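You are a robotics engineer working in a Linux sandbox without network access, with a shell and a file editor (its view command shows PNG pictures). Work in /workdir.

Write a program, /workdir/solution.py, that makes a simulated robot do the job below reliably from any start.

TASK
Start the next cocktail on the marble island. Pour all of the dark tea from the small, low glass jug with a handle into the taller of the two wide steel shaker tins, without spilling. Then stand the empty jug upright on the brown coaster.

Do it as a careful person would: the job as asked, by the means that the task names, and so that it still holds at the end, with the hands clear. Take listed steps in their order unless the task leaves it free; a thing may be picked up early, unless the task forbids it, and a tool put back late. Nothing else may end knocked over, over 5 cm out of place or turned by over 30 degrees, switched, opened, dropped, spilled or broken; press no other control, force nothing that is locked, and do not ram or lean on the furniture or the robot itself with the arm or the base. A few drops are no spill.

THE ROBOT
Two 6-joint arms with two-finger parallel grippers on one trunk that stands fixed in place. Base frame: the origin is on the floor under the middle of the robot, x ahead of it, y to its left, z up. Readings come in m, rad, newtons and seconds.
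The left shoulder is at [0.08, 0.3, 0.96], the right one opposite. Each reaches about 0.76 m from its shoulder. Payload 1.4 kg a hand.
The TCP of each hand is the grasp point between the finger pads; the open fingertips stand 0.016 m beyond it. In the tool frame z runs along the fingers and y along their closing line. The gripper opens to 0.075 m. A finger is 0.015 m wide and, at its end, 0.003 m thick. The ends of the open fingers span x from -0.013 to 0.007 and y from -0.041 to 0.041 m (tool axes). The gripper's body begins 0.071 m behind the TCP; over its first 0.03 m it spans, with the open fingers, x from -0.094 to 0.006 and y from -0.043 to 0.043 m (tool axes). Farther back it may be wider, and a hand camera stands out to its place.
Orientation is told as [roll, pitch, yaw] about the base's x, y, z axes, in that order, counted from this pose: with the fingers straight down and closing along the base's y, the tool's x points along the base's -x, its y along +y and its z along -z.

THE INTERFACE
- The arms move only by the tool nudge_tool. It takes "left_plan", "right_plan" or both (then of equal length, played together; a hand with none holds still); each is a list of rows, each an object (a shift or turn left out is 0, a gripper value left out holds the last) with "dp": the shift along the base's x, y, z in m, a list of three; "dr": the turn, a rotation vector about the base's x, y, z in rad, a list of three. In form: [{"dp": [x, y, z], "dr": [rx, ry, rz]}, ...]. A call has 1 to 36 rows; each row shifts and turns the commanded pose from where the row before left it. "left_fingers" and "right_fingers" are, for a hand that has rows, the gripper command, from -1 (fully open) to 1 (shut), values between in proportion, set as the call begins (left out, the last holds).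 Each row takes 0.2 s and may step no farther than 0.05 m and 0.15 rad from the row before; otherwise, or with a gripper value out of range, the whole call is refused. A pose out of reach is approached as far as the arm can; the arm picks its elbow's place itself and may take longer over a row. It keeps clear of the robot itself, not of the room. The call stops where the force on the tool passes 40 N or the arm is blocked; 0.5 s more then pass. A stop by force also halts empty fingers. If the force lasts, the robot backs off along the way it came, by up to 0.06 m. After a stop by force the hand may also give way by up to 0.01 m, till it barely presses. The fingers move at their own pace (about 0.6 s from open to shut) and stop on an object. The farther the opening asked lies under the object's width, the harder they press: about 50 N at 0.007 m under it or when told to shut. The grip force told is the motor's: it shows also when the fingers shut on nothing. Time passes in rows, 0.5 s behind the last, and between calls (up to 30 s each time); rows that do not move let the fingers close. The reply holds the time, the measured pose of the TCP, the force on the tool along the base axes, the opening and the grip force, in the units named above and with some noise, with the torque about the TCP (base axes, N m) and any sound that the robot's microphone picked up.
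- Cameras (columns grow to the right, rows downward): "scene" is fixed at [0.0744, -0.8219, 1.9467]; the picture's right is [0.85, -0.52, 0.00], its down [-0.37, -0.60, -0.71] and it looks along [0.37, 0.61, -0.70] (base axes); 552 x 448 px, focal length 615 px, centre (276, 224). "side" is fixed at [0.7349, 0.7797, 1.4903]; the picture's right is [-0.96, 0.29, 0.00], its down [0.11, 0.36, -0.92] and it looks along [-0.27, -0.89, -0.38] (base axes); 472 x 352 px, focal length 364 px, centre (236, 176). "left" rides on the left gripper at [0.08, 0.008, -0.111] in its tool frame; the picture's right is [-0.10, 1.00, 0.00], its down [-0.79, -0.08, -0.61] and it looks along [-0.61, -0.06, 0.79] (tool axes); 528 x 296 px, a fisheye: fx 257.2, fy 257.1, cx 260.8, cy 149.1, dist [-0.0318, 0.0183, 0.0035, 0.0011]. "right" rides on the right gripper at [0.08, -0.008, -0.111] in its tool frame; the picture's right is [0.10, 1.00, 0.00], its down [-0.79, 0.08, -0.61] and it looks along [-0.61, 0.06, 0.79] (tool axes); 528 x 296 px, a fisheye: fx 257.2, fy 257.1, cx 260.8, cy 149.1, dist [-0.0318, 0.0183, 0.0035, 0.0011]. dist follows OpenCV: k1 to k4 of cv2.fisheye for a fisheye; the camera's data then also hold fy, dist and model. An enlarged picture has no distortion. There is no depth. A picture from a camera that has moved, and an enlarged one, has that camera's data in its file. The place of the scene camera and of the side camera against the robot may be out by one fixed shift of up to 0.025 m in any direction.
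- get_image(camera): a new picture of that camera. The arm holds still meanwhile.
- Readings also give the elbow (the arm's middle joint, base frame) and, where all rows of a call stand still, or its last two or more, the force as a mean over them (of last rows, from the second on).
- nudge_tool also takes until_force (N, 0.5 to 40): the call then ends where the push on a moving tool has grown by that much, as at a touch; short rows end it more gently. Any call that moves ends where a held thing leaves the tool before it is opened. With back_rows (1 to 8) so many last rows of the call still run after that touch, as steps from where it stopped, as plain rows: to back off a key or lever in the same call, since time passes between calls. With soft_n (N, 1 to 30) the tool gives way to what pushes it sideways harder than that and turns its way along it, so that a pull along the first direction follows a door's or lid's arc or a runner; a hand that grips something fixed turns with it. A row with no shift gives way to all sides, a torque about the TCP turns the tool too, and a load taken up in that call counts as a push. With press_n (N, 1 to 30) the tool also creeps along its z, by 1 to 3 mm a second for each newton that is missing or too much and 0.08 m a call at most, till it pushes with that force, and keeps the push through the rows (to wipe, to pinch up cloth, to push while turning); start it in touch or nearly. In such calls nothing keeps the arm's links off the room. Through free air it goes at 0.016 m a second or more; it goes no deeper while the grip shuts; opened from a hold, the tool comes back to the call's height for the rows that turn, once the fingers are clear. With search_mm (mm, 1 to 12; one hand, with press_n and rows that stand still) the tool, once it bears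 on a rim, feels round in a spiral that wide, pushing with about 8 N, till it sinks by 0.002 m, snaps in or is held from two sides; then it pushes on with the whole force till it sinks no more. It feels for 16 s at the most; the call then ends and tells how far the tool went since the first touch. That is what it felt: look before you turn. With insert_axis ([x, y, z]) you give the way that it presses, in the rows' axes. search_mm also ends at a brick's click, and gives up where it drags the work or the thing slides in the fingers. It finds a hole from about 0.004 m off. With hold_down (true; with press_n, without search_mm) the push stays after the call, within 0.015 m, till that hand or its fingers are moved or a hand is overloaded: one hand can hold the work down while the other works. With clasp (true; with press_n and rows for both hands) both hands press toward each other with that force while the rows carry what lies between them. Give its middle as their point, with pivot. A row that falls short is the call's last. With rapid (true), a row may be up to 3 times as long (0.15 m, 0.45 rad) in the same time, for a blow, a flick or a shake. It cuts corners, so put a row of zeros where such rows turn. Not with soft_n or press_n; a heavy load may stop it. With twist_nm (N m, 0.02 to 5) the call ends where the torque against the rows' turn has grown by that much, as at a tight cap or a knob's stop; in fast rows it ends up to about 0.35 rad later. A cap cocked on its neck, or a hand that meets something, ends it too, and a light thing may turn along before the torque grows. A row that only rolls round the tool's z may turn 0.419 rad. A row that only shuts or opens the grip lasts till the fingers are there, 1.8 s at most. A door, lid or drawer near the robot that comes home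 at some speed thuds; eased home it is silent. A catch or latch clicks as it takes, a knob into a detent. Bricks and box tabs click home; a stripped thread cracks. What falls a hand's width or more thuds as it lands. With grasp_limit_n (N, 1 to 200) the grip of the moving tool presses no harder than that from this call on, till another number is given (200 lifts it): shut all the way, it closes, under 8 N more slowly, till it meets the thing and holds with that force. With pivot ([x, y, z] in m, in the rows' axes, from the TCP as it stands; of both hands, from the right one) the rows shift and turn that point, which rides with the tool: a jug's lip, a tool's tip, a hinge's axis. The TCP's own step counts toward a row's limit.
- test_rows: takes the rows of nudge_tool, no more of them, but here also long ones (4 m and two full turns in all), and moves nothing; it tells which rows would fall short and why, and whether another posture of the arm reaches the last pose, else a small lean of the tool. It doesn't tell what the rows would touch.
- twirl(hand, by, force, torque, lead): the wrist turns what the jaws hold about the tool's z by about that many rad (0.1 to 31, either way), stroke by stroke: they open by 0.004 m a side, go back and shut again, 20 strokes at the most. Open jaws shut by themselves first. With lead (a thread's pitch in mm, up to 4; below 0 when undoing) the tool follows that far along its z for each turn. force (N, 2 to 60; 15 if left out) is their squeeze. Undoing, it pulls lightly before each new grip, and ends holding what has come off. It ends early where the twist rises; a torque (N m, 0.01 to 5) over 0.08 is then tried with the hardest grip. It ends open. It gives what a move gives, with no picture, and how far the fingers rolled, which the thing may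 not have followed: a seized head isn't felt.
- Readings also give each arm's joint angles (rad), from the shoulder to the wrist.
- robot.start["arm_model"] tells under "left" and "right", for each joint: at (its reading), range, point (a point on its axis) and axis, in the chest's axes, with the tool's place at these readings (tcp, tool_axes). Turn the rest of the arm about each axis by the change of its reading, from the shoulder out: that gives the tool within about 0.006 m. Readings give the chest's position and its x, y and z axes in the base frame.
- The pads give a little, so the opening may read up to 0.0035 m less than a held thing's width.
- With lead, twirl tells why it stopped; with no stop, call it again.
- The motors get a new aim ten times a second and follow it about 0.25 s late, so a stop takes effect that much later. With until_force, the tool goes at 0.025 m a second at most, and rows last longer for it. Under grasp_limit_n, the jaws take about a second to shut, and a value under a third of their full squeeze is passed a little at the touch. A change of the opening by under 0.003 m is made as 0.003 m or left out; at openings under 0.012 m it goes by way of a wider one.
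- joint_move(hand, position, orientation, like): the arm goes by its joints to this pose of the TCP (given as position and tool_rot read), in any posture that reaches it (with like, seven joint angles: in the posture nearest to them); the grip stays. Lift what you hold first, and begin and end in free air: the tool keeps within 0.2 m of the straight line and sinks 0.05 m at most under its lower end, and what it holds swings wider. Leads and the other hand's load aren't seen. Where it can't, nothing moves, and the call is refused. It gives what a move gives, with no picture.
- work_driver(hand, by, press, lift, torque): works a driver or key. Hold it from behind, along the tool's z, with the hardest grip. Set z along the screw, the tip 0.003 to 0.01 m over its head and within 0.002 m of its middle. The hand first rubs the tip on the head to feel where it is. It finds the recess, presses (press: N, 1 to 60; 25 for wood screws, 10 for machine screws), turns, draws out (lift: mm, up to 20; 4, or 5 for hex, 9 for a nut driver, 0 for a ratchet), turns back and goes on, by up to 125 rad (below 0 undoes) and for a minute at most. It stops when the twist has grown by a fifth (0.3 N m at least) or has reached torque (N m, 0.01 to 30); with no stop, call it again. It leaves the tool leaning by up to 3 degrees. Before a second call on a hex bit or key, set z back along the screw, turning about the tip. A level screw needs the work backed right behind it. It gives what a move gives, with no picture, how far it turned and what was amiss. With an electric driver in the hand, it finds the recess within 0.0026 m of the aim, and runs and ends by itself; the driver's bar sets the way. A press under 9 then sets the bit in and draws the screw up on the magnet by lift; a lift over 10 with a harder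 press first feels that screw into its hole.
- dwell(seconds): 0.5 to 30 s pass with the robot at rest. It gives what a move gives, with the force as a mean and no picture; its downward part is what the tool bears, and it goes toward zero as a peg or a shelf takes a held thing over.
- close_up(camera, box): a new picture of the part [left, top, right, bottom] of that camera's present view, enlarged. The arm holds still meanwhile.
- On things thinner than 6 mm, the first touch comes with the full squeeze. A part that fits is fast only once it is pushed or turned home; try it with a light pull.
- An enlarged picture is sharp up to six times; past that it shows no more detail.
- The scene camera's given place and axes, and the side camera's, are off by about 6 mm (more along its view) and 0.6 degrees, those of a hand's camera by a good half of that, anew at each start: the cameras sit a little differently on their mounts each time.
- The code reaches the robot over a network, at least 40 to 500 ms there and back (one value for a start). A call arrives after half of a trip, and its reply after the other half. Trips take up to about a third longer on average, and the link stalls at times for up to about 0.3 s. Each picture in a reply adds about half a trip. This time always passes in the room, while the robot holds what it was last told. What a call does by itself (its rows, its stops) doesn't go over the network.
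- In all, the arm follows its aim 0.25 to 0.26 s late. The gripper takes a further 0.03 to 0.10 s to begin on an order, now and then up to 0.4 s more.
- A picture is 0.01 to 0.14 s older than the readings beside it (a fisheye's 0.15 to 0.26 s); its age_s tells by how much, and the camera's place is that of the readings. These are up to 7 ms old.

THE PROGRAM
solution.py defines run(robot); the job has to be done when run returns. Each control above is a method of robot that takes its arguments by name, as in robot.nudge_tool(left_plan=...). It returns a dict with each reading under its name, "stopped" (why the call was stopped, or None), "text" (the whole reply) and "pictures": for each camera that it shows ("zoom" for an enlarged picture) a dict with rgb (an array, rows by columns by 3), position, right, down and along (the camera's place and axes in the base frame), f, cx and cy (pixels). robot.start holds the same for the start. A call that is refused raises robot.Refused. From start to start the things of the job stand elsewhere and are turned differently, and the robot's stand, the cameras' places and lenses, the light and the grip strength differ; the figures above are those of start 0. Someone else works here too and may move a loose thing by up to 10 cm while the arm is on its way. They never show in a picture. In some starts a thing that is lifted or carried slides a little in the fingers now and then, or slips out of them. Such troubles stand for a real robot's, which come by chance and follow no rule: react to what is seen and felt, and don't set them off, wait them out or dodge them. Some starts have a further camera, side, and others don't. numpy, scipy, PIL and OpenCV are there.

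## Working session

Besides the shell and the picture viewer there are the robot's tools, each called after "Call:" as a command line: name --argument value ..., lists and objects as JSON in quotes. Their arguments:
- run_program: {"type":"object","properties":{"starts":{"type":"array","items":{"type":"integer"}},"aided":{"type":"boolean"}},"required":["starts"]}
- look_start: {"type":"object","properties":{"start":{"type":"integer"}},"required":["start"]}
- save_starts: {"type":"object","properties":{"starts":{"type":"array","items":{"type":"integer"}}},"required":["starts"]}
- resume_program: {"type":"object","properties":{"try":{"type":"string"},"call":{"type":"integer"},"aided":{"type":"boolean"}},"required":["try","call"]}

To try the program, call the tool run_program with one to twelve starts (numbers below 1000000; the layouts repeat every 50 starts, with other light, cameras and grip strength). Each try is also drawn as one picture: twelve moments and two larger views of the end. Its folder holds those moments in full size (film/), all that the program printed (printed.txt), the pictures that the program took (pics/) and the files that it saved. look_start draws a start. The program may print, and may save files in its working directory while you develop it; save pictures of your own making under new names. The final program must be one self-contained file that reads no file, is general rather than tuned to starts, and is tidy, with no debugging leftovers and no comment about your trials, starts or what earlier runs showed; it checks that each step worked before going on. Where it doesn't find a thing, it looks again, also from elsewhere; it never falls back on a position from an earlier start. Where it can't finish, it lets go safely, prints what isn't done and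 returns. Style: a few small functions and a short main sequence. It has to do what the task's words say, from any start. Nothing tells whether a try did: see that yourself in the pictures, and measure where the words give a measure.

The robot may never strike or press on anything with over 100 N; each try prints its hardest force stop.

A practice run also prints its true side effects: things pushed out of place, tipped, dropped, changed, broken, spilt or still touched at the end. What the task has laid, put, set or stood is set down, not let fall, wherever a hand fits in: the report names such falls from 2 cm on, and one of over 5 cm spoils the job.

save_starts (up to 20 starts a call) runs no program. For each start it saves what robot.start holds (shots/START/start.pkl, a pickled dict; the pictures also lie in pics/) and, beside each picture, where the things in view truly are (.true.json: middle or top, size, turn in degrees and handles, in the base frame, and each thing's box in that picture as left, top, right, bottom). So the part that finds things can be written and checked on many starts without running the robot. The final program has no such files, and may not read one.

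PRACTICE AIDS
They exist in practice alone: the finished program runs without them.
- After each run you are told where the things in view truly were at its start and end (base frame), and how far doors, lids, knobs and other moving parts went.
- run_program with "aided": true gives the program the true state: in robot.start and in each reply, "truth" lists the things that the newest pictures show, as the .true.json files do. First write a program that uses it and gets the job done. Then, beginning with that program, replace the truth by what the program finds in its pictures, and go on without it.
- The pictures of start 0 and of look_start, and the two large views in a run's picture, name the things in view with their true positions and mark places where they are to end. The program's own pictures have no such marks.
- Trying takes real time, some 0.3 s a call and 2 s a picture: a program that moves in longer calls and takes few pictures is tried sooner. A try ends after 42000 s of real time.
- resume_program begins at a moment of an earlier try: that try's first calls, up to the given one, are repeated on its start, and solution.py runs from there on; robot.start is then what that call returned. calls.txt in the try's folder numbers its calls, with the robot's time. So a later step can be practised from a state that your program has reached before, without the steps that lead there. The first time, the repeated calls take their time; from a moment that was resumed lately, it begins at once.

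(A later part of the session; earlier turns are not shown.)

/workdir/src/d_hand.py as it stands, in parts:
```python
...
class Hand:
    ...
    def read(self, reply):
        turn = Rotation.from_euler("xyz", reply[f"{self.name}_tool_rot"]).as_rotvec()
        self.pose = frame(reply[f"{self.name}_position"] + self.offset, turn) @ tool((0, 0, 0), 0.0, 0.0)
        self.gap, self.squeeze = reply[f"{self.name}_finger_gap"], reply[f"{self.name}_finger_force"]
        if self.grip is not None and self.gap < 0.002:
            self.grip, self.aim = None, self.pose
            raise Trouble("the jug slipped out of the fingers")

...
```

```bash
cd /workdir && cat src/d_hand.py src/e_job.py; cat mk.sh
```

```text
# ---------------------------------------------------------------- moving

def rows_of(poses):
    return [{"dp": dp.tolist(), "dr": dr.tolist()} for dp, dr in zip(*step_between(poses[:-1], poses[1:]))]


class Hand:
    """One arm: its last readings, and smooth moves through waypoints."""

    def __init__(self, robot, name):
        self.robot, self.name = robot, name
        self.offset = np.zeros(3)   # added to the readings, as the hand's camera has shown them to be out
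        self.grip = None            # the hand's pose in the frame of the jug that it holds
        self.at_jug = False         # whether the fingers stand astride the jug's wall or handle
        self.failures = []          # grips that did not work, each with the jug's pose
        self.partner = None         # the other hand, while it holds the jug too and follows this one
        self.read(robot.start)
        self.first_pose = self.aim = self.pose

    @property
    def shoulder(self):
        return SHOULDERS[self.name] + self.offset

    @property
    def rest(self):
        return tool(self.shoulder + (0.19, 0, 0.06), 0.0, np.radians(25))

    @property
    def lookout(self):
        inward = -np.sign(self.shoulder[1]) * np.radians(25)
        return tool(self.shoulder + 0.37 * level(inward) + 0.155 * UP, inward, np.radians(40))

    def relocate(self, by):
        self.offset, self.pose, self.aim = self.offset + by, shifted(self.pose, by), shifted(self.aim, by)

    def read(self, reply):
        turn = Rotation.from_euler("xyz", reply[f"{self.name}_tool_rot"]).as_rotvec()
        self.pose = frame(reply[f"{self.name}_position"] + self.offset, turn) @ tool((0, 0, 0), 0.0, 0.0)
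        self.gap, self.squeeze = reply[f"{self.name}_finger_gap"], reply[f"{self.name}_finger_force"]
        if self.grip is not None and self.gap < 0.002:
            self.grip, self.aim = None, self.pose
            raise Trouble("the jug slipped out of the fingers")

    def wait(self, seconds=0.5):
        self.read(self.robot.dwell(seconds=seconds))

    def send(self, rows, **options):
        reply = self.robot.nudge_tool(**{f"{self.name}_plan": rows}, **options)
        if self.partner:
            self.partner.read(reply)
        self.read(reply)
        if reply["stopped"] or "out of reach" in reply["text"]:
            self.aim = self.pose
            return False
        return True

    def move(self, *waypoints, speed=0.15, turn_speed=0.6, correct=1.0):
        """Ease through the waypoints; correct is how much of the arm's present lag is made up."""
        waypoints = np.array([along([self.aim, self.pose], np.array([correct]))[0], *waypoints])
        shift, turn = (np.linalg.norm(step, axis=1) for step in step_between(waypoints[:-1], waypoints[1:]))
        clock = np.cumsum([0, *np.maximum(shift / speed, turn / turn_speed) + 1e-6])
        pieces = int(np.ceil(clock[-1] / 5.8))
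        count = int(np.ceil(1.1 * clock[-1] / pieces / 0.2)) + 2
        pace = np.minimum(np.minimum(np.arange(count), np.arange(count)[::-1]) + 1, 3.0)
        part = np.cumsum([0, *pace]) / pace.sum()
        for piece in range(pieces):
            poses = along(waypoints, np.interp((piece + part) / pieces * clock[-1], clock, np.arange(len(clock))))
            self.aim = poses[-1]
            follow = {}
            if self.partner:
                follow[f"{self.partner.name}_plan"] = rows_of(poses @ np.linalg.inv(self.pose) @ self.partner.pose)
            if not self.send(rows_of(poses), **follow):
                return False
        return True

    def miss(self, goal):
        return np.linalg.norm(place_of(goal) - place_of(self.pose))

    def settle(self, goal, tolerance=0.003):
        """Move to the goal, and again while the soft joints leave the hand beside it."""
        self.move(goal, speed=0.05)
        for _ in range(2):
            if self.miss(goal) > tolerance:
                self.move(goal, speed=0.05, correct=0.7)

    def open_to(self, gap, force=200):
        self.send([{}] * 5, grasp_limit_n=force, **{f"{self.name}_fingers": 1 - 2 * gap / 0.075})

    def shut(self):
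        """Let the fingers find the thing slowly, then take it anew with full force; whether they hold it."""
        self.open_to(0, force=5)
        for _ in range(3):
            self.open_to(0.015)
            self.open_to(0)
            if self.squeeze > 42:
                break
        return self.gap > 0.002 and self.squeeze > 25

    def let_go(self, gap=OPENING, back=0.015):
        """Open the fingers gently and raise them clear of the jug; an arm that is stretched draws in as well."""
        self.grip = None
        if self.squeeze > 10:
            self.open_to(0, force=3)
        self.open_to(gap)
        goal = drawn_back(self.pose, back, 0.048)
        for _ in range(6):
            if not self.move(goal, speed=0.05):
                goal = drawn_in(self, goal, 0.012)
            elif goal[2, 3] - self.pose[2, 3] < 0.014:
                self.at_jug = False
                return
        raise Trouble(f"the {self.name} hand did not get clear of the jug")

    def travel(self, goal, posts):
        """Go to the goal by the one of a few routes that keeps best clear of the posts."""
        routes = [[goal]] + [[drawn_in(self, self.pose, first), drawn_in(self, goal, last), goal]
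                             for first, last in product((0, 0.05, 0.1, 0.17), repeat=2)]
        least, tightness = np.array([path_risk(self, [self.pose, *route], posts) for route in routes]).T
        best = np.argmin(tightness)
        if least[best] < -CLEARANCE:
            raise Trouble(f"the {self.name} arm has no clear way")
        self.move(*routes[best], speed=0.15 if self.grip is None else 0.09)
        if self.miss(goal) > 0.04:
            raise Trouble(f"the {self.name} arm did not get where it was sent")

    def sink(self, depth):
        """Aim lower by this much; returns how far the hand really went."""
        height = self.pose[2, 3]
        self.move(shifted(self.aim, -depth * UP), speed=0.03, correct=0)
        return height - self.pose[2, 3]

    def touch_down(self):
        """Lower the held jug till the hand no longer follows, let it swing level, and ease the push."""
        self.sink(0.015)
        if not any(self.sink(0.009) < 0.003 for _ in range(9)):
            raise Trouble("the jug met nothing to stand on")
        if droop(self.grip) > 0.008:
            self.open_to(0, force=3)
            self.sink(droop(self.grip) - 0.005)
        self.move(self.pose, correct=0.4)


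# ---------------------------------------------------------------- the job

MOUTH = TIN_HEIGHT * UP
REBOUND = 0.008     # how far the soft arm stretches out as it is relieved of the jug


class Job:
    """The steps of the job; each checks its work and raises Trouble if it has to be tried again."""

    def __init__(self, robot):
        self.hands = self.left, self.right = Hand(robot, "left"), Hand(robot, "right")
        self.sight = Sight(robot, self.hands)
        self.origin = None      # where the jug was picked up, or is to be set down if it has to be

    def withdraw(self):
        """Set down what is held, and draw the hands clear."""
        for hand in (self.right, self.left):
            if hand.grip is not None:
                self.put(hand, self.origin)
            elif hand.at_jug:
                self.release(hand)
            if hand.miss(hand.rest) > 0.04:
                hand.travel(hand.rest, self.sight.posts(TIN))

    def survey(self):
        """Find the things with the fixed cameras, or else with the hands', and align the hands."""
        sight = self.sight
        self.withdraw()
        missing = [kind for kind in (TIN, JUG, COASTER) if not sight.search(kind, sight.fixed)]
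        for hand in self.hands:
            if missing or not hand.offset.any():
                hand.open_to(OPENING)
                hand.move(hand.lookout)
                hand.wait()
                if not hand.offset.any():
                    sight.align(hand)
                missing = [kind for kind in missing if not sight.search(kind, [hand.name])]
                self.withdraw()
        for kind in missing:
            if kind not in sight.at:
                raise Trouble(f"the {kind.name} was not found")

    def approach(self, hand, kind, viewpoint, point):
        """Bring the hand to its viewpoint of the thing, following the thing if it has been moved."""
        sight = self.sight
        for _ in range(4):
            hand.travel(viewpoint(sight.at[kind]), sight.posts(TIN, *[JUG] * (hand.grip is None)))
            if sight.confirm(hand, kind, point) and hand.miss(viewpoint(sight.at[kind])) < 0.04:
                return
        if hand.grip is None:
            hand.relocate(-hand.offset)
        raise Trouble(f"the {hand.name} hand lost sight of the {kind.name}")

    def grasp(self, hand, grip):
        """Close in on the jug by sight and shut the fingers on it."""
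        def checked_way():
            if hold_margin(hand, sight.at[JUG], grip, sight.posts(TIN)) < -0.005:
                raise Trouble("the jug stands badly for this grip")
            return way_in(hand, sight.at[JUG], grip)

        sight = self.sight
        hand.failures.append((grip, sight.at[JUG]))
        self.approach(hand, JUG, lambda jug: way_in(hand, jug, grip)[0], place_of(grip))
        sight.search(TIN, sight.fixed)
        hand.settle(checked_way()[1], 0.006)
        if not sight.track(hand, JUG, 1.5 * FINE, place_of(grip)):
            raise Trouble("the jug is no longer in front of the fingers")
        self.origin, goal, hand.at_jug = sight.at[JUG], checked_way()[2], True
        hand.settle(goal)
        if hand.miss(goal) > 0.012:
            raise Trouble("the fingers did not get to the jug")
        if not hand.shut():
            raise Trouble("the fingers got no firm hold")
        hand.failures.pop()

    def slide(self, hand, place):
        """Slide the gripped jug on the counter, so that it stays level. It twists in the fingers: look, and make that up."""
        pinch = np.linalg.inv(self.origin) @ hand.pose
        for _ in range(3):
            jug = self.sight.follow(hand, pinch)
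            if apart(jug, place) < 0.02 and abs(wrap(yaw_of(place) - yaw_of(jug))) < 0.12:
                return
            pinch = np.linalg.inv(jug) @ hand.pose
            poses = shifted(along([jug, place], np.linspace(0, 1, 12)) @ pinch, -0.006 * UP)
            margins = margin(hand, shifted(poses, 0.03 * UP), self.sight.posts(TIN))
            hand.move(*poses[np.cumprod(margins >= min(margins[0], 0)) > 0], speed=0.04, turn_speed=0.3, correct=0)

    def pick_up(self, hand):
        """Grip the jug's handle and lift it just clear of the counter, where a slip does no harm."""
        self.grasp(hand, HANDLE_GRIP)
        hand.grip = np.linalg.inv(self.origin) @ hand.pose
        hand.settle(shifted(hand.pose, 0.03 * UP), 0.008)
        hand.wait()
        self.sight.check_grip(hand)
        if has_slid(hand.grip):
            self.release(hand)
            raise Trouble("the jug slid in the fingers as it was lifted")

    def carry_over(self, hand, place):
        hand.travel(overhead(hand, place) @ hand.grip, self.sight.posts(TIN))

    def put(self, hand, place):
        """Set the held jug down there and draw the open hand away."""
        if hand.pose[2, 3] > COUNTER_Z + TIN_HEIGHT:
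            self.carry_over(hand, place)
        goal = drawn_in(hand, place @ levelled(hand.grip), REBOUND, droop(hand.grip))
        hand.travel(drawn_in(hand, goal, 0.015, 0.03), self.sight.posts(TIN))
        hand.settle(shifted(goal, 0.015 * UP), 0.004)
        self.release(hand)

    def release(self, hand):
        if hand.grip is not None:
            hand.touch_down()
            self.sight.at[JUG] = stood_up(hand.pose @ np.linalg.inv(levelled(hand.grip)), place_of(hand.grip))
        hand.let_go()
        hand.move(drawn_in(hand, drawn_back(hand.pose, 0.055, 0.012), 0.015), speed=0.08)

    def next_move(self, jug, risk, holder=None):
        jugs, posts = free_poses(jug, self.sight.at[TIN], self.sight.at[COASTER]), self.sight.posts(TIN)
        return plan_move(jugs, risk(jugs, posts), self.hands, posts, holder)

    def bring_within_reach(self, risk):
        """Turn and shift the jug on the counter till the risk of taking it is low."""
        for _ in range(6):
            self.survey()
            move = self.next_move(self.sight.at[JUG], risk)
            if move is None:
                return
            hand, grip, place = move
            self.grasp(hand, grip)
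            self.slide(hand, place)
        raise Trouble("the jug's handle could not be brought within reach")

    def lift(self, hand, helper):
        """Raise the full jug with both hands, for one grip alone may slip; then the helper lets go."""
        sight = self.sight
        self.bring_within_reach(lambda jugs, posts: lift_risks(hand, helper, jugs, posts).min(0))
        self.grasp(helper, HELPER_GRIPS[np.argmin(lift_risks(hand, helper, sight.at[JUG], sight.posts(TIN)))])
        self.slide(helper, self.origin)
        self.grasp(hand, HANDLE_GRIP)
        hand.grip, pinch = np.linalg.inv(self.origin) @ [hand.pose, helper.pose]
        hand.partner, way_back = helper, [hand.pose]
        try:
            for goal in plan_lift(hand, helper, pinch, self.origin, sight.at[TIN], sight.posts(TIN)) @ hand.grip:
                hand.settle(goal, 0.015)
                way_back.insert(0, hand.pose)
                if hand.miss(goal) > 0.04:
                    raise Trouble("the hands could not raise the jug")
            sight.check_grip(hand)
            if has_slid(hand.grip):
                raise Trouble("the jug slid in the fingers as it was lifted")
        except Trouble:
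            hand.grip = None
            hand.move(*way_back, speed=0.05)
            hand.sink(0.02)
            raise
        finally:
            hand.partner = None
        helper.let_go(gap=0.022, back=0.0)
        helper.move(drawn_in(helper, helper.pose, 0.1), helper.rest)

    def tip(self, hand):
        """Tip the jug over the tin in stages, with a look at both before each, and bring it upright again."""
        sight, tin = self.sight, self.sight.at[TIN]
        jugs, spare = plan_pour(hand, tin, sight.posts(TIN))
        if spare < -0.012:
            raise Trouble("the tin is out of reach for pouring")
        hand.move(*jugs[:3] @ hand.grip, speed=0.06, turn_speed=0.3)
        sight.search(TIN, sight.fixed)
        if apart(sight.at[TIN], tin) < 0.03:
            sight.at[TIN] = tin
            if sight.track(hand, TIN, 1.5 * FINE, MOUTH):
                for stage in (jugs[2:4], jugs[4:8], jugs[8:10], jugs[10:]):
                    sight.check_grip(hand)
                    hand.move(*stage @ hand.grip, speed=0.04, turn_speed=0.22, correct=0.7)
                    sight.track(hand, TIN, 1.5 * FINE, MOUTH)
                hand.wait(2)
                hand.move(*jugs[11:1:-1] @ hand.grip, turn_speed=0.5, correct=0)
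        hand.move(jugs[0] @ hand.grip, turn_speed=0.5)

    def pour(self):
        """Empty the jug into the tall tin."""
        hand, sight = self.right, self.sight
        self.lift(hand, self.left)
        for _ in range(4):
            self.approach(hand, TIN, lambda tin: beside(hand, tin) @ hand.grip, MOUTH)
            sight.check_grip(hand)
            if has_slid(hand.grip):
                raise Trouble("the jug has slid in the fingers")
            self.tip(hand)
            hand.travel(beside(hand, sight.at[TIN]) @ hand.grip, sight.posts(TIN))
            hand.wait()
            jug = sight.check_grip(hand)
            if not shows_tea(sight.picture, jug):
                return
        raise Trouble("there is still tea in the jug")

    def landing(self, hand):
        """The jug's pose on the coaster for this hand."""
        place, spare = plan_landing(hand, self.sight.at[COASTER], self.sight.posts(TIN))
        if spare < -0.004:
            raise Trouble(f"the {hand.name} hand does not reach the coaster")
        return place

    def land(self):
        """Stand the jug on the coaster, by way of the left hand if the right one does not reach it well."""
        def left_risk(jugs, posts):
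            return hold_risk(self.left, jugs, HANDLE_GRIP, posts)

        def viewpoint(_):
            pose = shifted(self.landing(hand) @ levelled(hand.grip), droop(hand.grip) * UP)
            return drawn_back(pose, 0.07, 0.055) if hand is self.right else shifted(pose, (0, -0.11, 0.025))

        hand, sight = self.right, self.sight
        if hand.grip is not None:
            sight.search(COASTER, sight.fixed)
            self.origin = self.next_move(self.origin, left_risk, holder=hand)[2]
        if hand.grip is not None and plan_landing(hand, sight.at[COASTER], sight.posts(TIN))[1] > 0.012:
            self.carry_over(hand, sight.at[COASTER])
        else:
            hand = self.left
            self.survey()
            if apart(sight.at[JUG], sight.at[COASTER]) < 0.018:
                return
            self.bring_within_reach(left_risk)
            self.pick_up(hand)
        self.approach(hand, COASTER, viewpoint, COASTER_HEIGHT * UP)
        sight.check_grip(hand)
        hand.settle(viewpoint(None), 0.008)
        self.put(hand, self.landing(hand))
        hand.wait()
        (jug, jug_seen), (coaster, coaster_seen) = (sight.measure(hand.name, kind, sight.at[kind], NEAR) for kind in (JUG, COASTER))
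        if not jug_seen or apart(jug, coaster if coaster_seen else sight.at[COASTER]) > 0.022:
            raise Trouble("the jug is not seen on the middle of the coaster")
        self.withdraw()


def run(robot):
    job = Job(robot)
    steps = {"pouring the tea into the tall tin": job.pour, "standing the jug on the coaster": job.land}
    for _ in range(10):
        try:
            for name, step in list(steps.items()):
                step()
                del steps[name]
            return
        except (Trouble, robot.Refused) as trouble:
            print(f"Trouble while {name}: {trouble}.")
            with suppress(Trouble, robot.Refused):
                job.withdraw()
    print("Not done:", " and ".join(steps))
#!/bin/bash
cd /workdir; if [ "$1" = final ]; then cat src/[a-e]_*.py > solution.py; else cat src/[a-e]_*.py harness.py > solution.py; fi; python -c "import solution" && wc -l solution.py
```

```bash
cd /workdir && export OMP_NUM_THREADS=1 && python brief.py '039_*' | sed -E 's/\| s[0-9]+\[[^]]*\] //g; s/\| two [0-9]+ //g; s/\| g-?[0-9]+t-?\.[0-9]+ //g' | cut -c1-1700
```

```text
== 039_start28
#4 left jug s25 q0.14  g[9,-11,38] t[9,-26,39] y-9 | take right H 38 off [-10,-33,-12] | miss [0,3,3] 6 50 | slid 5.0 -> 47.0 wanted 50 [(6,5),(48,47)] | take left W45 103 off [0,6,-23] | #17 left jug s8 q0.24  g[2,8,-3] t[1,-4,-3] y-0 | miss [0,-3,1] 6 50 | slid 65.0 -> 52.0 wanted 47 [(61,65),(49,52)] | take right H 33 off [-9,-22,-7] | miss [0,0,-1] 6 50 | lifted [0.428,0.06,1.155] 15 | land | down [-10,-7,-4,-1,0] | put off by [1,3,-11] | take left H 81 off [-6,-8,-25] | miss [2,-4,2] 6 50 | down [-13,-2,0] | put off by [-4,0,-3] | final [1,-8,6]
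== 039_start29
#6 right jug s25 q0.21  g[12,3,51] t[9,13,51] y-1 | take right H 20 off [-6,0,-31] | miss [1,3,1] 6 55 | slid -16.0 -> 35.0 wanted 35 [(-17,-16),(35,35)] | take left W45 50 off [3,33,-8] | #17 left jug s8 q0.23  g[3,8,0] t[-1,22,0] y-2 | miss [0,-2,2] 6 55 | slid 33.0 -> 33.0 wanted 34 [(32,33)] | take right H 51 off [2,-8,-24] | miss [2,-2,1] 6 55 | PATH 108 z 63 | STOP right stopped in row 13 (left hand): the held thing left the tool; [] [0.6,0.32,0.0,1.54,0.43,1.66, | g2(#22 q0.16 [6,-5,21] [-3.0,2.0,-1.0])t.11 | PRINT Trouble while pouring the tea into the tall tin: the jug slid in the fingers as it was lifted. | take left W45 51 off [-1,18,-11] | miss [0,-1,-1] 8 55 | slid 32.0 -> 32.0 wanted 30 [(29,32)] | take right H 60 off [-4,0,-30] | miss [1,-1,0] 6 55 | g9(#33 q0.17 [7,-6,5] [-3.0,9.0,-4.0])t.12 | lifted [0.459,0.053,1.153] 15 | g7(#36 q0.16 [9,-5,4] [-2.0,7.0,-2.0])t.13 | g8(#39 q0.17 [8,-4,5] [-1.0,8.0,-1.0])t.10 | g8(#41 q0.17 [8,-4,5] [-1.0,8.0,-1.0])t.10 | #42 right tall tin s8 q0.23  g[-11,-4,-1] t[-20,6,-1] yNone | g11(#43 q0.16 [10,-2,5] [-0.0,11.0,-1.0])t.05 | g11(#45 q0.15 [15,-2,3] [-0.0,11.0,0.0])t-.01 | #46 right tall tin s8 q0.26  g[-8,2,-3] t[-17,12,-3] yNone | g8(#47 q0.15 [12,-4,4] [-0.0,8.0,-0.0])t.02 | land | #48 scene coaster s20 q0.09 REJECT g[28,-45,-24] t[21,-35,-24] yNone | #50 right coaster s13 q0.31 REJECT g[36,19,17] t[11,25,17] yNone | g6(#54 q0.17 [9,-5,4] [-0.0,6.0,-0.0])t.02 | down [-10,-11,-4,0,0] | put off by [1,0,-13] | final [11,3,6]
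== 039_start30
take left W-55 32 off [-22,-22,-5] | miss [-2,2,0] 7 56 | slid -177.0 -> 85.0 wanted 86 [(-176,-177),(85,85)] | take left W35 55 off [-21,-16,-8] | miss [-2,-3,0] 7 57 | slid 91.0 -> 49.0 wanted 49 [(91,91),(47,49)] | take left W45 100 off [-22,-17,-6] | #23 left jug s13 q0.24  g[3,-1,0] t[-16,-15,0] y6 | miss [0,-2,1] 5 57 | slid 52.0 -> 52.0 wanted 55 [(53,52)] | take right H 68 off [-13,-23,-2] | miss [0,-2,-1] 7 57 | lifted [0.444,0.014,1.159] 12 | land | #45 scene coaster s20 q0.1 REJECT g[-11,15,-19] t[-35,-6,-19] yNone | down [-10,-4,-1,0] | put off by [-1,2,1] | take left H 81 off [-20,-17,-8] | miss [2,-1,2] 6 57 | down [-11,-5,-1,0] | put off by [-2,1,-5] | final [-1,4,6]
== 039_start31
take left W45 93 off [15,2,6] | #7 left jug s13 q0.25  g[5,-3,-2] t[16,8,-2] y5 | miss [-3,-7,5] 7 57 | #11 left jug s13 q0.19  g[-1,0,1] t[14,7,1] y6 | slid 38.0 -> 49.0 wanted 52 [(41,38),(55,49)] | take right H 71 off [-1,2,-15] | miss [2,2,0] 7 57 | PATH 62 z 41 | STOP right stopped in row 8 (left hand): the held thing left the tool;  [] [0.51,0.3,0.0,1.68,0.26,1.42, | g1(#15 q0.16 [3,3,28] [-3.0,1.0,-1.0])t.13 | PRINT Trouble while pouring the tea into the tall tin: the jug slid in the fingers as it was lifted. | take left W45 100 off [12,4,6] | miss [-2,-6,5] 7 57 | #22 left jug s13 q0.19  g[-3,-3,2] t[14,9,1] y6 | slid 37.0 -> 49.0 wanted 52 [(43,37),(53,49)] | take right H 73 off [9,1,-11] | miss [0,0,2] 6 56 | lifted [0.441,-0.05,1.159] 18 | #40 right tall tin s8 q0.22  g[0,2,1] t[10,7,1] yNone | land | down [-15,-1,0] | put off by [-1,0,-2] | final [-4,0,6]
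== 039_start32
take left W115 25 off [23,5,-16] | miss [2,-2,0] 7 57 | slid -87.0 -> 12.0 wanted 11 [(-88,-87),(11,12)] | take left W45 78 off [28,4,-12] | miss [-1,-3,-2] 6 58 | #18 left jug s13 q0.19  g[-3,1,-3] t[27,4,-4] y7 | #19 left jug s13 q0.2  g[3,1,-4] t[26,2,-3] y7 | slid 0.0 -> 7.0 wanted 15 [(7,0),(14,7)] | take right H 44 off [19,-1,-3] | miss [-1,1,0] 6 57 | lifted [0.449,-0.007,1.158] 13 | land | down [-7,-2,0] | put off by [-1,1,9] | take left H 83 off [33,4,-18] | miss [2,-1,3] 6 57 | down [-11,-5,-1,0] | put off by [-2,0,-5] | final [-4,-4,6]
== 039_start33
take left H 79 off [-5,-19,2] | miss [4,0,3] 6 58 | slid -45.0 -> 17.0 wanted 15 [(-49,-45),(17,18),(16,17)] | take left W45 41 off [-6,-12,-1] | miss [0,-2,0] 4 57 | slid 17.0 -> 17.0 wanted 19 [(17,17)] | take right H 53 off [-8,-23,-17] | miss [3,-1,1] 6 57 | lifted [0.469,0.027,1.158] 12 | #32 right tall tin s8 q0.21  g[-4,-3,0] t[-8,-22,0] yNone | land | #38 scene coaster s20 q0.09 REJECT g[48,-8,8] t[45,-25,8] yNone | #40 side coaster s20 q0.25  g[5,-1,5] t[-32,95,5] yNone | #41 side coaster s20 q0.2 REJECT g[77,-26,-6] t[-26,-8,-6] yNone | down [-9,-8,-2,0] | put off by [-1,2,-3] | take left H 75 off [-4,-17,-3] | miss [2,-1,1] 6 57 | down [-12,-9,-3,0] | put off by [-3,0,-7] | final [1,6,6]
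== 039_start34
take right H 64 off [6,1,-12] | miss [4,4,3] 6 56 | slid 2.0 -> 39.0 wanted 38 [(0,2),(38,39)] | take left W45 57 off [-9,-1,13] | #15 left jug s13 q0.27  g[1,-4,0] t[5,4,0] y8 | miss [-1,-1,-1] 6 56 | slid 41.0 -> 41.0 wanted 41 [(41,41)] | take right H 73 off [0,5,-5] | miss [0,2,-1] 6 56 | lifted [0.461,0.019,1.156] 15 | land | #37 scene coaster s20 q0.07 REJECT g[6,0,18] t[5,6,18] yNone | #38 side coaster s20 q0.44  g[-6,-42,13] t[-7,-35,13] yNone | down [-17,-1,0] | put off by [-4,-2,-7] | final [-6,-1,6]
== 039_start35
take right H 42 off [-12,-16,7] | miss [1,0,0] 6 59 | slid 3.0 -> 40.0 wanted 39 [(3,3),(40,40)] | take left W45 103 off [-17,9,-1] | miss [0,-4,2] 6 59 | slid 54.0 -> 43.0 wanted 39 [(50,54),(39,43)] | take right H 67 off [-23,-1,5] | miss [-1,-2,-2] 6 59 | lifted [0.432,-0.015,1.162] 16 | #28 right tall tin s8 q0.23  g[5,-4,8] t[-8,-8,8] yNone | land | #38 scene coaster s20 q0.09 REJECT g[-19,-2,13] t[-27,-10,13] yNone | down [-7,-3,-1,0] | put off by [-1,4,-1] | take left H 86 off [-17,-4,-2] | miss [4,-1,2] 6 59 | down [-10,-8,-1,0] | put off by [-1,0,-5] | final [4,3,6]
== 039_start36
take left W105 32 off [1,13,8] | miss [0,-2,-1] 10 52 | slid 173.0 -> 73.0 wanted 73 [(171,173),(71,73)] | take left W45 58 off [-10,0,7] | miss [-2,-3,0] 8 53 | #18 left jug s13 q0.22  g[5,5,-5] t[6,14,-5] y-5 | slid 80.0 -> 80.0 wanted 73 [(75,80)] | take right H -1 off [-4,12,3] | PRINT Trouble while pouring the tea into the tall tin: the jug stands badly for this grip. | take left W35 63 off [-4,1,7] | miss [-2,-2,0] 7 53 | #28 left jug s13 q0.26  g[0,1,-3] t[9,5,-3] y-6 | slid 87.0 -> 46.0 wanted 42 [(84,87),(40,46)] | take left W45 101 off [-6,0,8] | miss [0,-4,5] 6 53 | #36 left jug s13 q0.22  g[2,2,-3] t[6,14,-3] y-5 | slid 61.0 -> 55.0 wanted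 49 [(57,61),(50,55)] | take right H 72 off [2,5,3] | miss [3,3,2] 7 53 | lifted [0.431,-0.041,1.159] 14 | land | down [-11,-3,-1,0] | put off by [1,3,-1] | take left H 87 off [-7,6,10] | miss [1,0,2] 6 53 | down [-12,-7,-2,0] | put off by [-3,1,-7] | final [1,6,6]
== 039_start37
#4 left jug s25 q0.21  g[9,-37,16] t[10,-16,16] y-8 | take left W135 74 off [-10,33,-10] | miss [2,-7,9] 6 50 | #10 left jug s13 q0.16  g[9,-9,8] t[-1,21,4] y-6 | #11 left jug s13 q0.17  g[0,-2,9] t[2,20,0] y-5 | slid 77.0 -> 51.0 wanted 46 [(71,77),(46,51)] | take left W45 87 off [-13,30,-18] | #17 left jug s8 q0.23  g[2,10,-2] t[5,32,-2] y-1 | miss [0,-3,0] 5 50 | #19 left jug s13 q0.2  g[3,3,-6] t[9,20,-8] y-5 | slid 62.0 -> 51.0 wanted 47 [(58,62),(46,51)] | take right H 48 off [3,2,-14] | #22 right jug s8 q0.17  g[-2,-8,3] t[4,10,2] y3 | miss [1,0,1] 7 50 | g4(#23 q0.16 [1,0,9] [1.0,4.0,0.0])t.15 | lifted [0.356,-0.059,1.147] 11 | g4(#26 q0.15 [2,-1,9] [1.0,4.0,0.0])t.19 | #27 scene tall tin s20 q0.22  g[7,-13,-19] t[7,6,-19] yNone | #29 right tall tin s8 q0.23  g[-1,-8,-7] t[-1,12,-7] yNone | g1(#30 q0.17 [3,0,9] [0.0,1.0,0.0])t.20 | g2(#32 q0.15 [2,1,10] [-1.0,2.0,-0.0])t.13 | g1(#34 q0.15 [5,1,9] [-0.0,1.0,0.0])t.10 | g0(#36 q0.16 [4,2,8] [-0.0,0.0,1.0])t.01 | land | down [-9,-7,-4,-2,1] | put off by [3,1,-8] | final [0,5,6]
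== 039_start39
#6 right jug s25 q0.24  g[-9,14,-23] t[-16,6,-23] y5 | take left W35 21 off [2,-10,-6] | miss [-4,-5,1] 9 57 | slid 79.0 -> 29.0 wanted 30 [(82,79),(29,29)] | STOP left  ["row 1: the arm can't take that pose from this posture; short by 0.0 m and 0.052 rad)"] [0.32,0.5 | take left W45 84 off [-10,-7,-2] | miss [2,-4,6] 7 57 | slid 35.0 -> 35.0 wanted 32 [(33,35)] | take right H 31 off [4,-18,14] | miss [1,-2,0] 7 57 | PATH 80 z 3 | STOP right stopped in row 10 (left hand): the held thing left the tool; [] [0.6,0.56,0.0,1.41,0.35,1.55, | STOP left  ["row 4: the arm can't take that pose from this posture; short by 0.005 m and 0.0 rad)"] [0.62,0.4 | STOP left  ["row 2: the arm can't take that pose from this posture; short by 0.007 m and 0.0 rad)"] [0.62,0.4 | STOP left  ["row 2: the arm can't take that pose from this posture; short by 0.005 m and 0.0 rad)"] [0.62,0.4 | STOP left  ["row 3: the arm can't take that pose from this posture; short by 0.009 m and 0.0 rad)"] [0.62,0.4 | STOP left  ["row 6: the arm can't take that pose from this posture; short by 0.009 m and 0.0 rad)"] [0.62,0.4 | lifted [0.459,0.036,1.161] 9 | #27 right tall tin s8 q0.15  g[-2,-7,4] t[-11,-16,4] yNone | #29 right tall tin s8 q0.18  g[1,1,-1] t[-9,-9,-1] yNone | land | #37 scene coaster s20 q0.11 REJECT g[3,-10,-55] t[-6,-26,-55] yNone | down [-10,-6,-2,-2,0] | put off by [-1,1,11] | take left H 72 off [-6,-3,-5] | miss [2,-1,2] 6 57 | down [-9,-4,-1,0] | put off by [2,-1,1] | final [-3,-3,6]
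```

```bash
cd /workdir && cat brief.py harness.py; ls runs | tail -20
```

```text
import sys,re,glob
for f in sorted(glob.glob(f'runs/{sys.argv[1]}/text.txt')):
    print('==',f.split('/')[1]); o=[]
    for l in open(f):
        t=l[10:].strip(); m=re.match(r'#(\d+) (\w+) (.*?) s(\d+) q([\d.]+) (REJECT)? ?-guess (\[.*?\]) -true (\[.*?\]|False) ?(yaw(-?\d+))?',t)
        if m:
            i,cam,kind,s,q,rej,g,tr,_,yaw=m.groups(); g=eval(g); q=float(q); lim={'jug':.13,'tall tin':.23,'coaster':.2}[kind]
            far=max(map(abs,g))>(7 if s=='8' else 20 if s=='13' else 40) or (tr!='False' and max(map(abs,eval(tr)))>35)
            if rej or q<lim or far or (yaw and abs(int(yaw))>4): o.append(f"#{i} {cam} {kind} s{s} q{q} {rej or ''} g{g} t{tr} y{yaw}")
        elif 'grip' in t and t.startswith('#'):
            m=re.match(r'#(\d+) grip q([\d.]+) (\[.*?\]) rot (\[.*?\]).*tea (.*)',t); p,r=eval(m[3]),eval(m[4])
            o.append(f"g{int(r[1])}" +(f"(#{m[1]} q{m[2]} {p} {r})" if float(m[2])<.12 or max(map(abs,p))>7 or max(abs(r[0]),abs(r[2]))>3 else '')+f"t{m[5][:-1] if 0 else m[5]}".replace('0.','.'))
        elif t.startswith('jug-tin'):
            a,b=[eval(x) for x in re.findall(r'\[.*?\]',t)]; o.append('err'+str([x-y for x,y in zip(a,b)]))
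        elif t.startswith('stage'): o.append(re.sub(r'stage (\d+) (\[.*?\]).*',r's\1\2',t))
        elif t.startswith(('survey','poured True','pour','put r','put l')) and not t.startswith('poured False'): continue
        else: o.append(re.sub(r' gap.*','',t)[:110] if not l.startswith(('Trace','  File')) else l)
    print(' | '.join(o).replace(', ',','))


# ================= dev harness (not part of the final program)
import re, pickle, traceback, time
_run = run
def run(robot):
    TR={}; TEXT=[]; LOG=[]; ST={'t':0,'call':0,'job':None,'prev':{}}
    def say(*a): TEXT.append(f"{ST['call']:3d} {ST['t']:5.0f} "+' '.join(map(str,a)))
    def mm(v): return (np.asarray(v)*1000).round().astype(int).tolist()
    NAMES={'jug':'small glass jug','tall tin':'large shaker tin','coaster':'coaster'}
    def note(r):
        for t in r.get('truth') or []:
            n=t['name']
            if n in NAMES.values() and n in TR and np.linalg.norm(np.subtract(TR[n]['centre'],t['centre']))>0.012 and n!='small glass jug':
                say('MOVED',n,TR[n]['centre'],'->',t['centre'],TR[n]['yaw'],t['yaw']); print('moved:',n)
            if n=='small glass jug': ST['touched']=ST['job'] is not None and any(h.grip is not None for h in ST['job'].hands)
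            TR[n]=t
        ST['t']=r.get('time_s',ST['t'])
    def tpose(kind):
        t=TR.get(NAMES[kind.name])
        if t is None: return None
        y=np.radians(t['yaw']); c=np.array(t['centre'])
        return upright(c-0.0333*UP+0.01*level(y),y) if kind is JUG else upright([*c[:2],COUNTER_Z])
    class R:
        Refused=robot.Refused; start=robot.start
        def __getattr__(s,n):
            def f(**k):
                ST['call']+=1; r=getattr(robot,n)(**k); note(r)
                if n=='nudge_tool':
                    hs=[h for h in (ST['job'].hands if ST['job'] else []) if h.name+'_plan' in k and not (h.grip is None and any(o.grip is not None for o in ST['job'].hands))]
                    for h in hs:
                        if h.grip is None: ST['path']=0
                        else:
                            rows=k[h.name+'_plan']; m=re.search(r'in row (\d+)',r['stopped'] or '')
                            ST['path']=ST.get('path',0)+sum(np.linalg.norm(w.get('dp',0)) for w in rows[:int(m[1]) if m else None])
                            if h.partner: say('  two',mm(ST['path']),'gaps',mm(r['right_finger_gap']),mm(r['left_finger_gap']),round(r['right_finger_force']),round(r['left_finger_force']))
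                            if m or r[h.name+'_finger_gap']<0.002: say('  PATH',mm(ST['path']),'z',mm(r[h.name+'_position'][2]-0.944))
                    if any(v==1 for a,v in k.items() if a.endswith('fingers')): ST['touched']=True
                    if r['stopped'] or 'out of reach' in r['text']: h=[a[:-5] for a in k if a.endswith('_plan')][0]; say('  STOP',h,(r['stopped'] or '')[:60],[l.split('(',1)[1][:90] for l in r['text'].split('\n') if 'reach' in l][:1],np.round(r[h+'_joint angles'],2).tolist())
                return r
            return f
    note(robot.start); G=globals(); _fit=G['fit']; LAST={}
    def fit2(picture,outlines,guess,spread,pivot):
        pose,q=_fit(picture,outlines,guess,spread,pivot)
        if not(spread is HELD and LAST and q<LAST['q']+0.005): LAST.update(pose=pose,q=q,picture=picture)
        return pose,q
    G['fit']=fit2
    def keep(**k):
        p={a:b for a,b in LAST['picture'].items() if a not in('edges','rgb')}; p['jpg']=cv2.imencode('.png',LAST['picture']['rgb'])[1]
        LOG.append(dict(k,z=p,fit=LAST['pose'],q=LAST['q'],truth={n:TR.get(n) for n in NAMES.values()},call=ST['call']))
    def wrap_method(cls,name,before=None,after=None):
        f=getattr(cls,name)
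        def g(s,*a,**k):
            c=before(s,*a,**k) if before else None
            r=f(s,*a,**k)
            if after: after(s,c,r,*a,**k)
            return r
        setattr(cls,name,g)
    def m_after(s,c,r,camera,kind,guess,spread,searching=False):
        r=r[0] if r[1] else None
        if not LAST: say('  measure',camera,kind.name,'out of view'); return
        P=LAST['pose']; T=tpose(kind); pt=kind.middle*UP; keep(camera=camera,kind=kind.name,guess=guess,spread=spread,ok=r is not None)
        say(f"  #{len(LOG)-1} {camera} {kind.name} s{spread[0]*1000:.0f} q{LAST['q']:.2f}",'' if r is not None else 'REJECT','-guess',mm((apply(P,pt)-apply(guess,pt))[0]),'-true',T is not None and mm((apply(P,pt)-apply(T,pt))[0]),f"yaw{np.degrees(wrap(yaw_of(P)-yaw_of(T))):.0f} tilt{np.degrees(np.arccos(P[2,2])):.0f}" if kind is JUG and T is not None else '')
    wrap_method(Sight,'measure',lambda *a,**k:LAST.clear(),m_after)
    def g_after(s,old,r,hand):
        if not LAST: return
        keep(camera=hand.name,kind='held',guess=hand.pose@np.linalg.inv(old),spread=HELD,ok=True); g=hand.grip; t=TR.get('small glass jug',{})
        rgb=s.picture['rgb'].astype(np.float32)+8; tint=np.log(rgb[...,2]/rgb[...,1]); pts=0.03*level(np.radians(np.r_[-130:-59:5,60:131:5]))+0.008*UP
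        tea=np.median(sample(tint,*project(s.picture,apply(r[None],pts))))-np.median(tint)
        say(f"  #{len(LOG)-1} grip q{LAST['q']:.2f}",mm(place_of(g)-place_of(HANDLE_GRIP)),'rot',np.degrees(step_between(HANDLE_GRIP,g)[1]).round().tolist(),'gap',hand.gap,'true tilt',t.get('tilt'),'z',t.get('foot_top_z',[0])[0],'p',mm(ST.get('path',0)),f'tea {tea:.2f}')
    wrap_method(Sight,'check_grip',lambda s,h:(LAST.clear(),h.grip)[1],g_after)
    for n in('survey','pour','land'): wrap_method(Job,n,lambda s,*a,n=n:(ST.update(job=s),say(n,*[getattr(x,'name',x) for x in a])))
    def twist(s,h):
        return ''
    wrap_method(Job,'grasp',lambda s,h,g:say('take',h.name,'H' if g is HANDLE_GRIP else 'W%.0f'%np.degrees(angle_of(place_of(g))),mm(hold_margin(h,s.sight.at[JUG],g,s.sight.posts(TIN))),'off',mm(h.offset)),lambda s,c,r,h,g:say('  miss',mm(place_of(np.linalg.inv(s.origin)@h.pose)-place_of(g)),mm(h.gap),round(h.squeeze),twist(s,h)))
    def sl_after(s,c,r,h,p):
        j=TR['small glass jug']; say('  slid',c,'->',j.get('yaw'),'wanted',round(np.degrees(yaw_of(p))),ST.pop('fol',[]))
    wrap_method(Job,'slide',lambda s,h,p:TR.get('small glass jug',{}).get('yaw'),sl_after)
    wrap_method(Sight,'follow',None,lambda s,c,r,h,p:ST.setdefault('fol',[]).append((round(np.degrees(yaw_of(r))),round(TR['small glass jug']['yaw']))))
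    wrap_method(Job,'put',lambda s,h,p:say('put',h.name,mm(place_of(p)),round(np.degrees(yaw_of(p)))),lambda s,c,r,h,p:say('  put off by',mm(place_of(s.sight.at[JUG])-place_of(p))))
    def mv_after(s,c,r,*w,**k):
        if ST.get('td') is not None: ST['td'].append(mm(s.pose[2,3]-c[2,3]))
        if k.get('speed') in (0.04,0.06) and 'turn_speed' in k and s.grip is not None: ST['lag']=mm(place_of(s.pose)-place_of(w[-1])); ST['stage']=apply(w[-1]@np.linalg.inv(s.grip),np.array([-0.01,0,0.0335]))[0]-place_of(ST['job'].sight.at[TIN])-TIN_HEIGHT*UP
    def tr_after(s,c,r,hand,kind,spread,point):
        if ST.get('stage') is not None and 'truth' in robot.start:
            j=TR['small glass jug']; say('   stage',j['tilt'],mm(np.subtract(j['centre'],TR['large shaker tin']['centre'])-0.0875*UP-ST.pop('stage')),'lag',ST['lag'])
    wrap_method(Sight,'track',None,tr_after)
    wrap_method(Hand,'move',lambda s,*a,**k:s.pose,mv_after)
    wrap_method(Hand,'touch_down',lambda s:ST.update(td=[]),lambda s,c,r:(say('  down',ST['td']),ST.update(td=None)))
    def lf_after(s,c,r,h,hp):
        R().get_image(camera=h.name); j=TR['small glass jug']; say('  lifted',j['centre'],j['tilt'])
    wrap_method(Job,'lift',None,lf_after)
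    wrap_method(Hand,'open_to',None,lambda s,c,r,*a,**k:ST.setdefault('gaps',[]).append((mm(s.gap),round(s.squeeze))))
    wrap_method(Hand,'shut',lambda s:ST.update(gaps=[]),lambda s,c,r:len(ST['gaps'])>3 and say('  shut',ST['gaps']))
    _print=print
    def print2(*a): say('PRINT',*a); _print(*a)
    G['print']=print2
    try: _run(R())
    except Exception: say(traceback.format_exc()); _print(traceback.format_exc()[-600:])
    finally:
        j,c=tpose(JUG),tpose(COASTER)
        if j is not None: say('final',mm(place_of(j)-place_of(c)))
        pickle.dump(LOG,open('log.pkl','wb')); open('text.txt','w').write('\n'.join(TEXT)+'\n')
037_start25
037_start26
037_start27
038_start20
038_start22
038_start23
038_start26
038_start27
038_start4
039_start28
039_start29
039_start30
039_start31
039_start32
039_start33
039_start34
039_start35
039_start36
039_start37
039_start39
```

```bash
cd /workdir && cp -r src src_v4 && cat ed.py && awk 'length>120 {print FILENAME":"FNR": "length}' src/*.py; python -m pyflakes --version 2>&1 | head -1; python - <<'E'
import ast,glob,re
s=''.join(open(f).read() for f in sorted(glob.glob('src/[a-e]_*.py')))
t=ast.parse(s)
names=set()
for n in ast.walk(t):
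    if isinstance(n,(ast.FunctionDef,ast.ClassDef)): names.add(n.name)
    if isinstance(n,ast.Name) and isinstance(n.ctx,ast.Store): names.add(n.id)
    if isinstance(n,ast.Attribute) and isinstance(n.ctx,ast.Store): names.add(n.attr)
    if isinstance(n,ast.alias): names.add(n.asname or n.name)
    if isinstance(n,ast.arg): names.add(n.arg)
for n in sorted(names):
    if len(re.findall(r'\b'+n+r'\b',s))<2: print('unused',n)
E
```

```text
def sub(f,a,b):
    f='src/'+f if not f.startswith(('src/','harn','t')) else f
    s=open(f).read(); assert s.count(a)==1,(f,a,s.count(a)); open(f,'w').write(s.replace(a,b))
def between(f,a,b,new):
    f='src/'+f if not f.startswith(('src/','harn','t')) else f
    s=open(f).read(); assert s.count(a)==1,(f,a,s.count(a)); i=s.index(a); j=s.index(b,i+1); open(f,'w').write(s[:i]+new+s[j:])
src/a_geom.py:179: 125
src/a_geom.py:343: 123
src/a_geom.py:347: 128
src/b_fit.py:115: 121
src/b_fit.py:140: 121
src/b_fit.py:154: 122
src/c_find.py:18: 121
src/c_find.py:44: 128
src/c_find.py:99: 124
src/c_find.py:115: 121
src/c_find.py:146: 127
src/c_find.py:155: 128
src/c_find.py:162: 142
src/c_find.py:175: 130
src/e_job.py:79: 125
src/e_job.py:234: 132
python3.13: No module named pyflakes
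```

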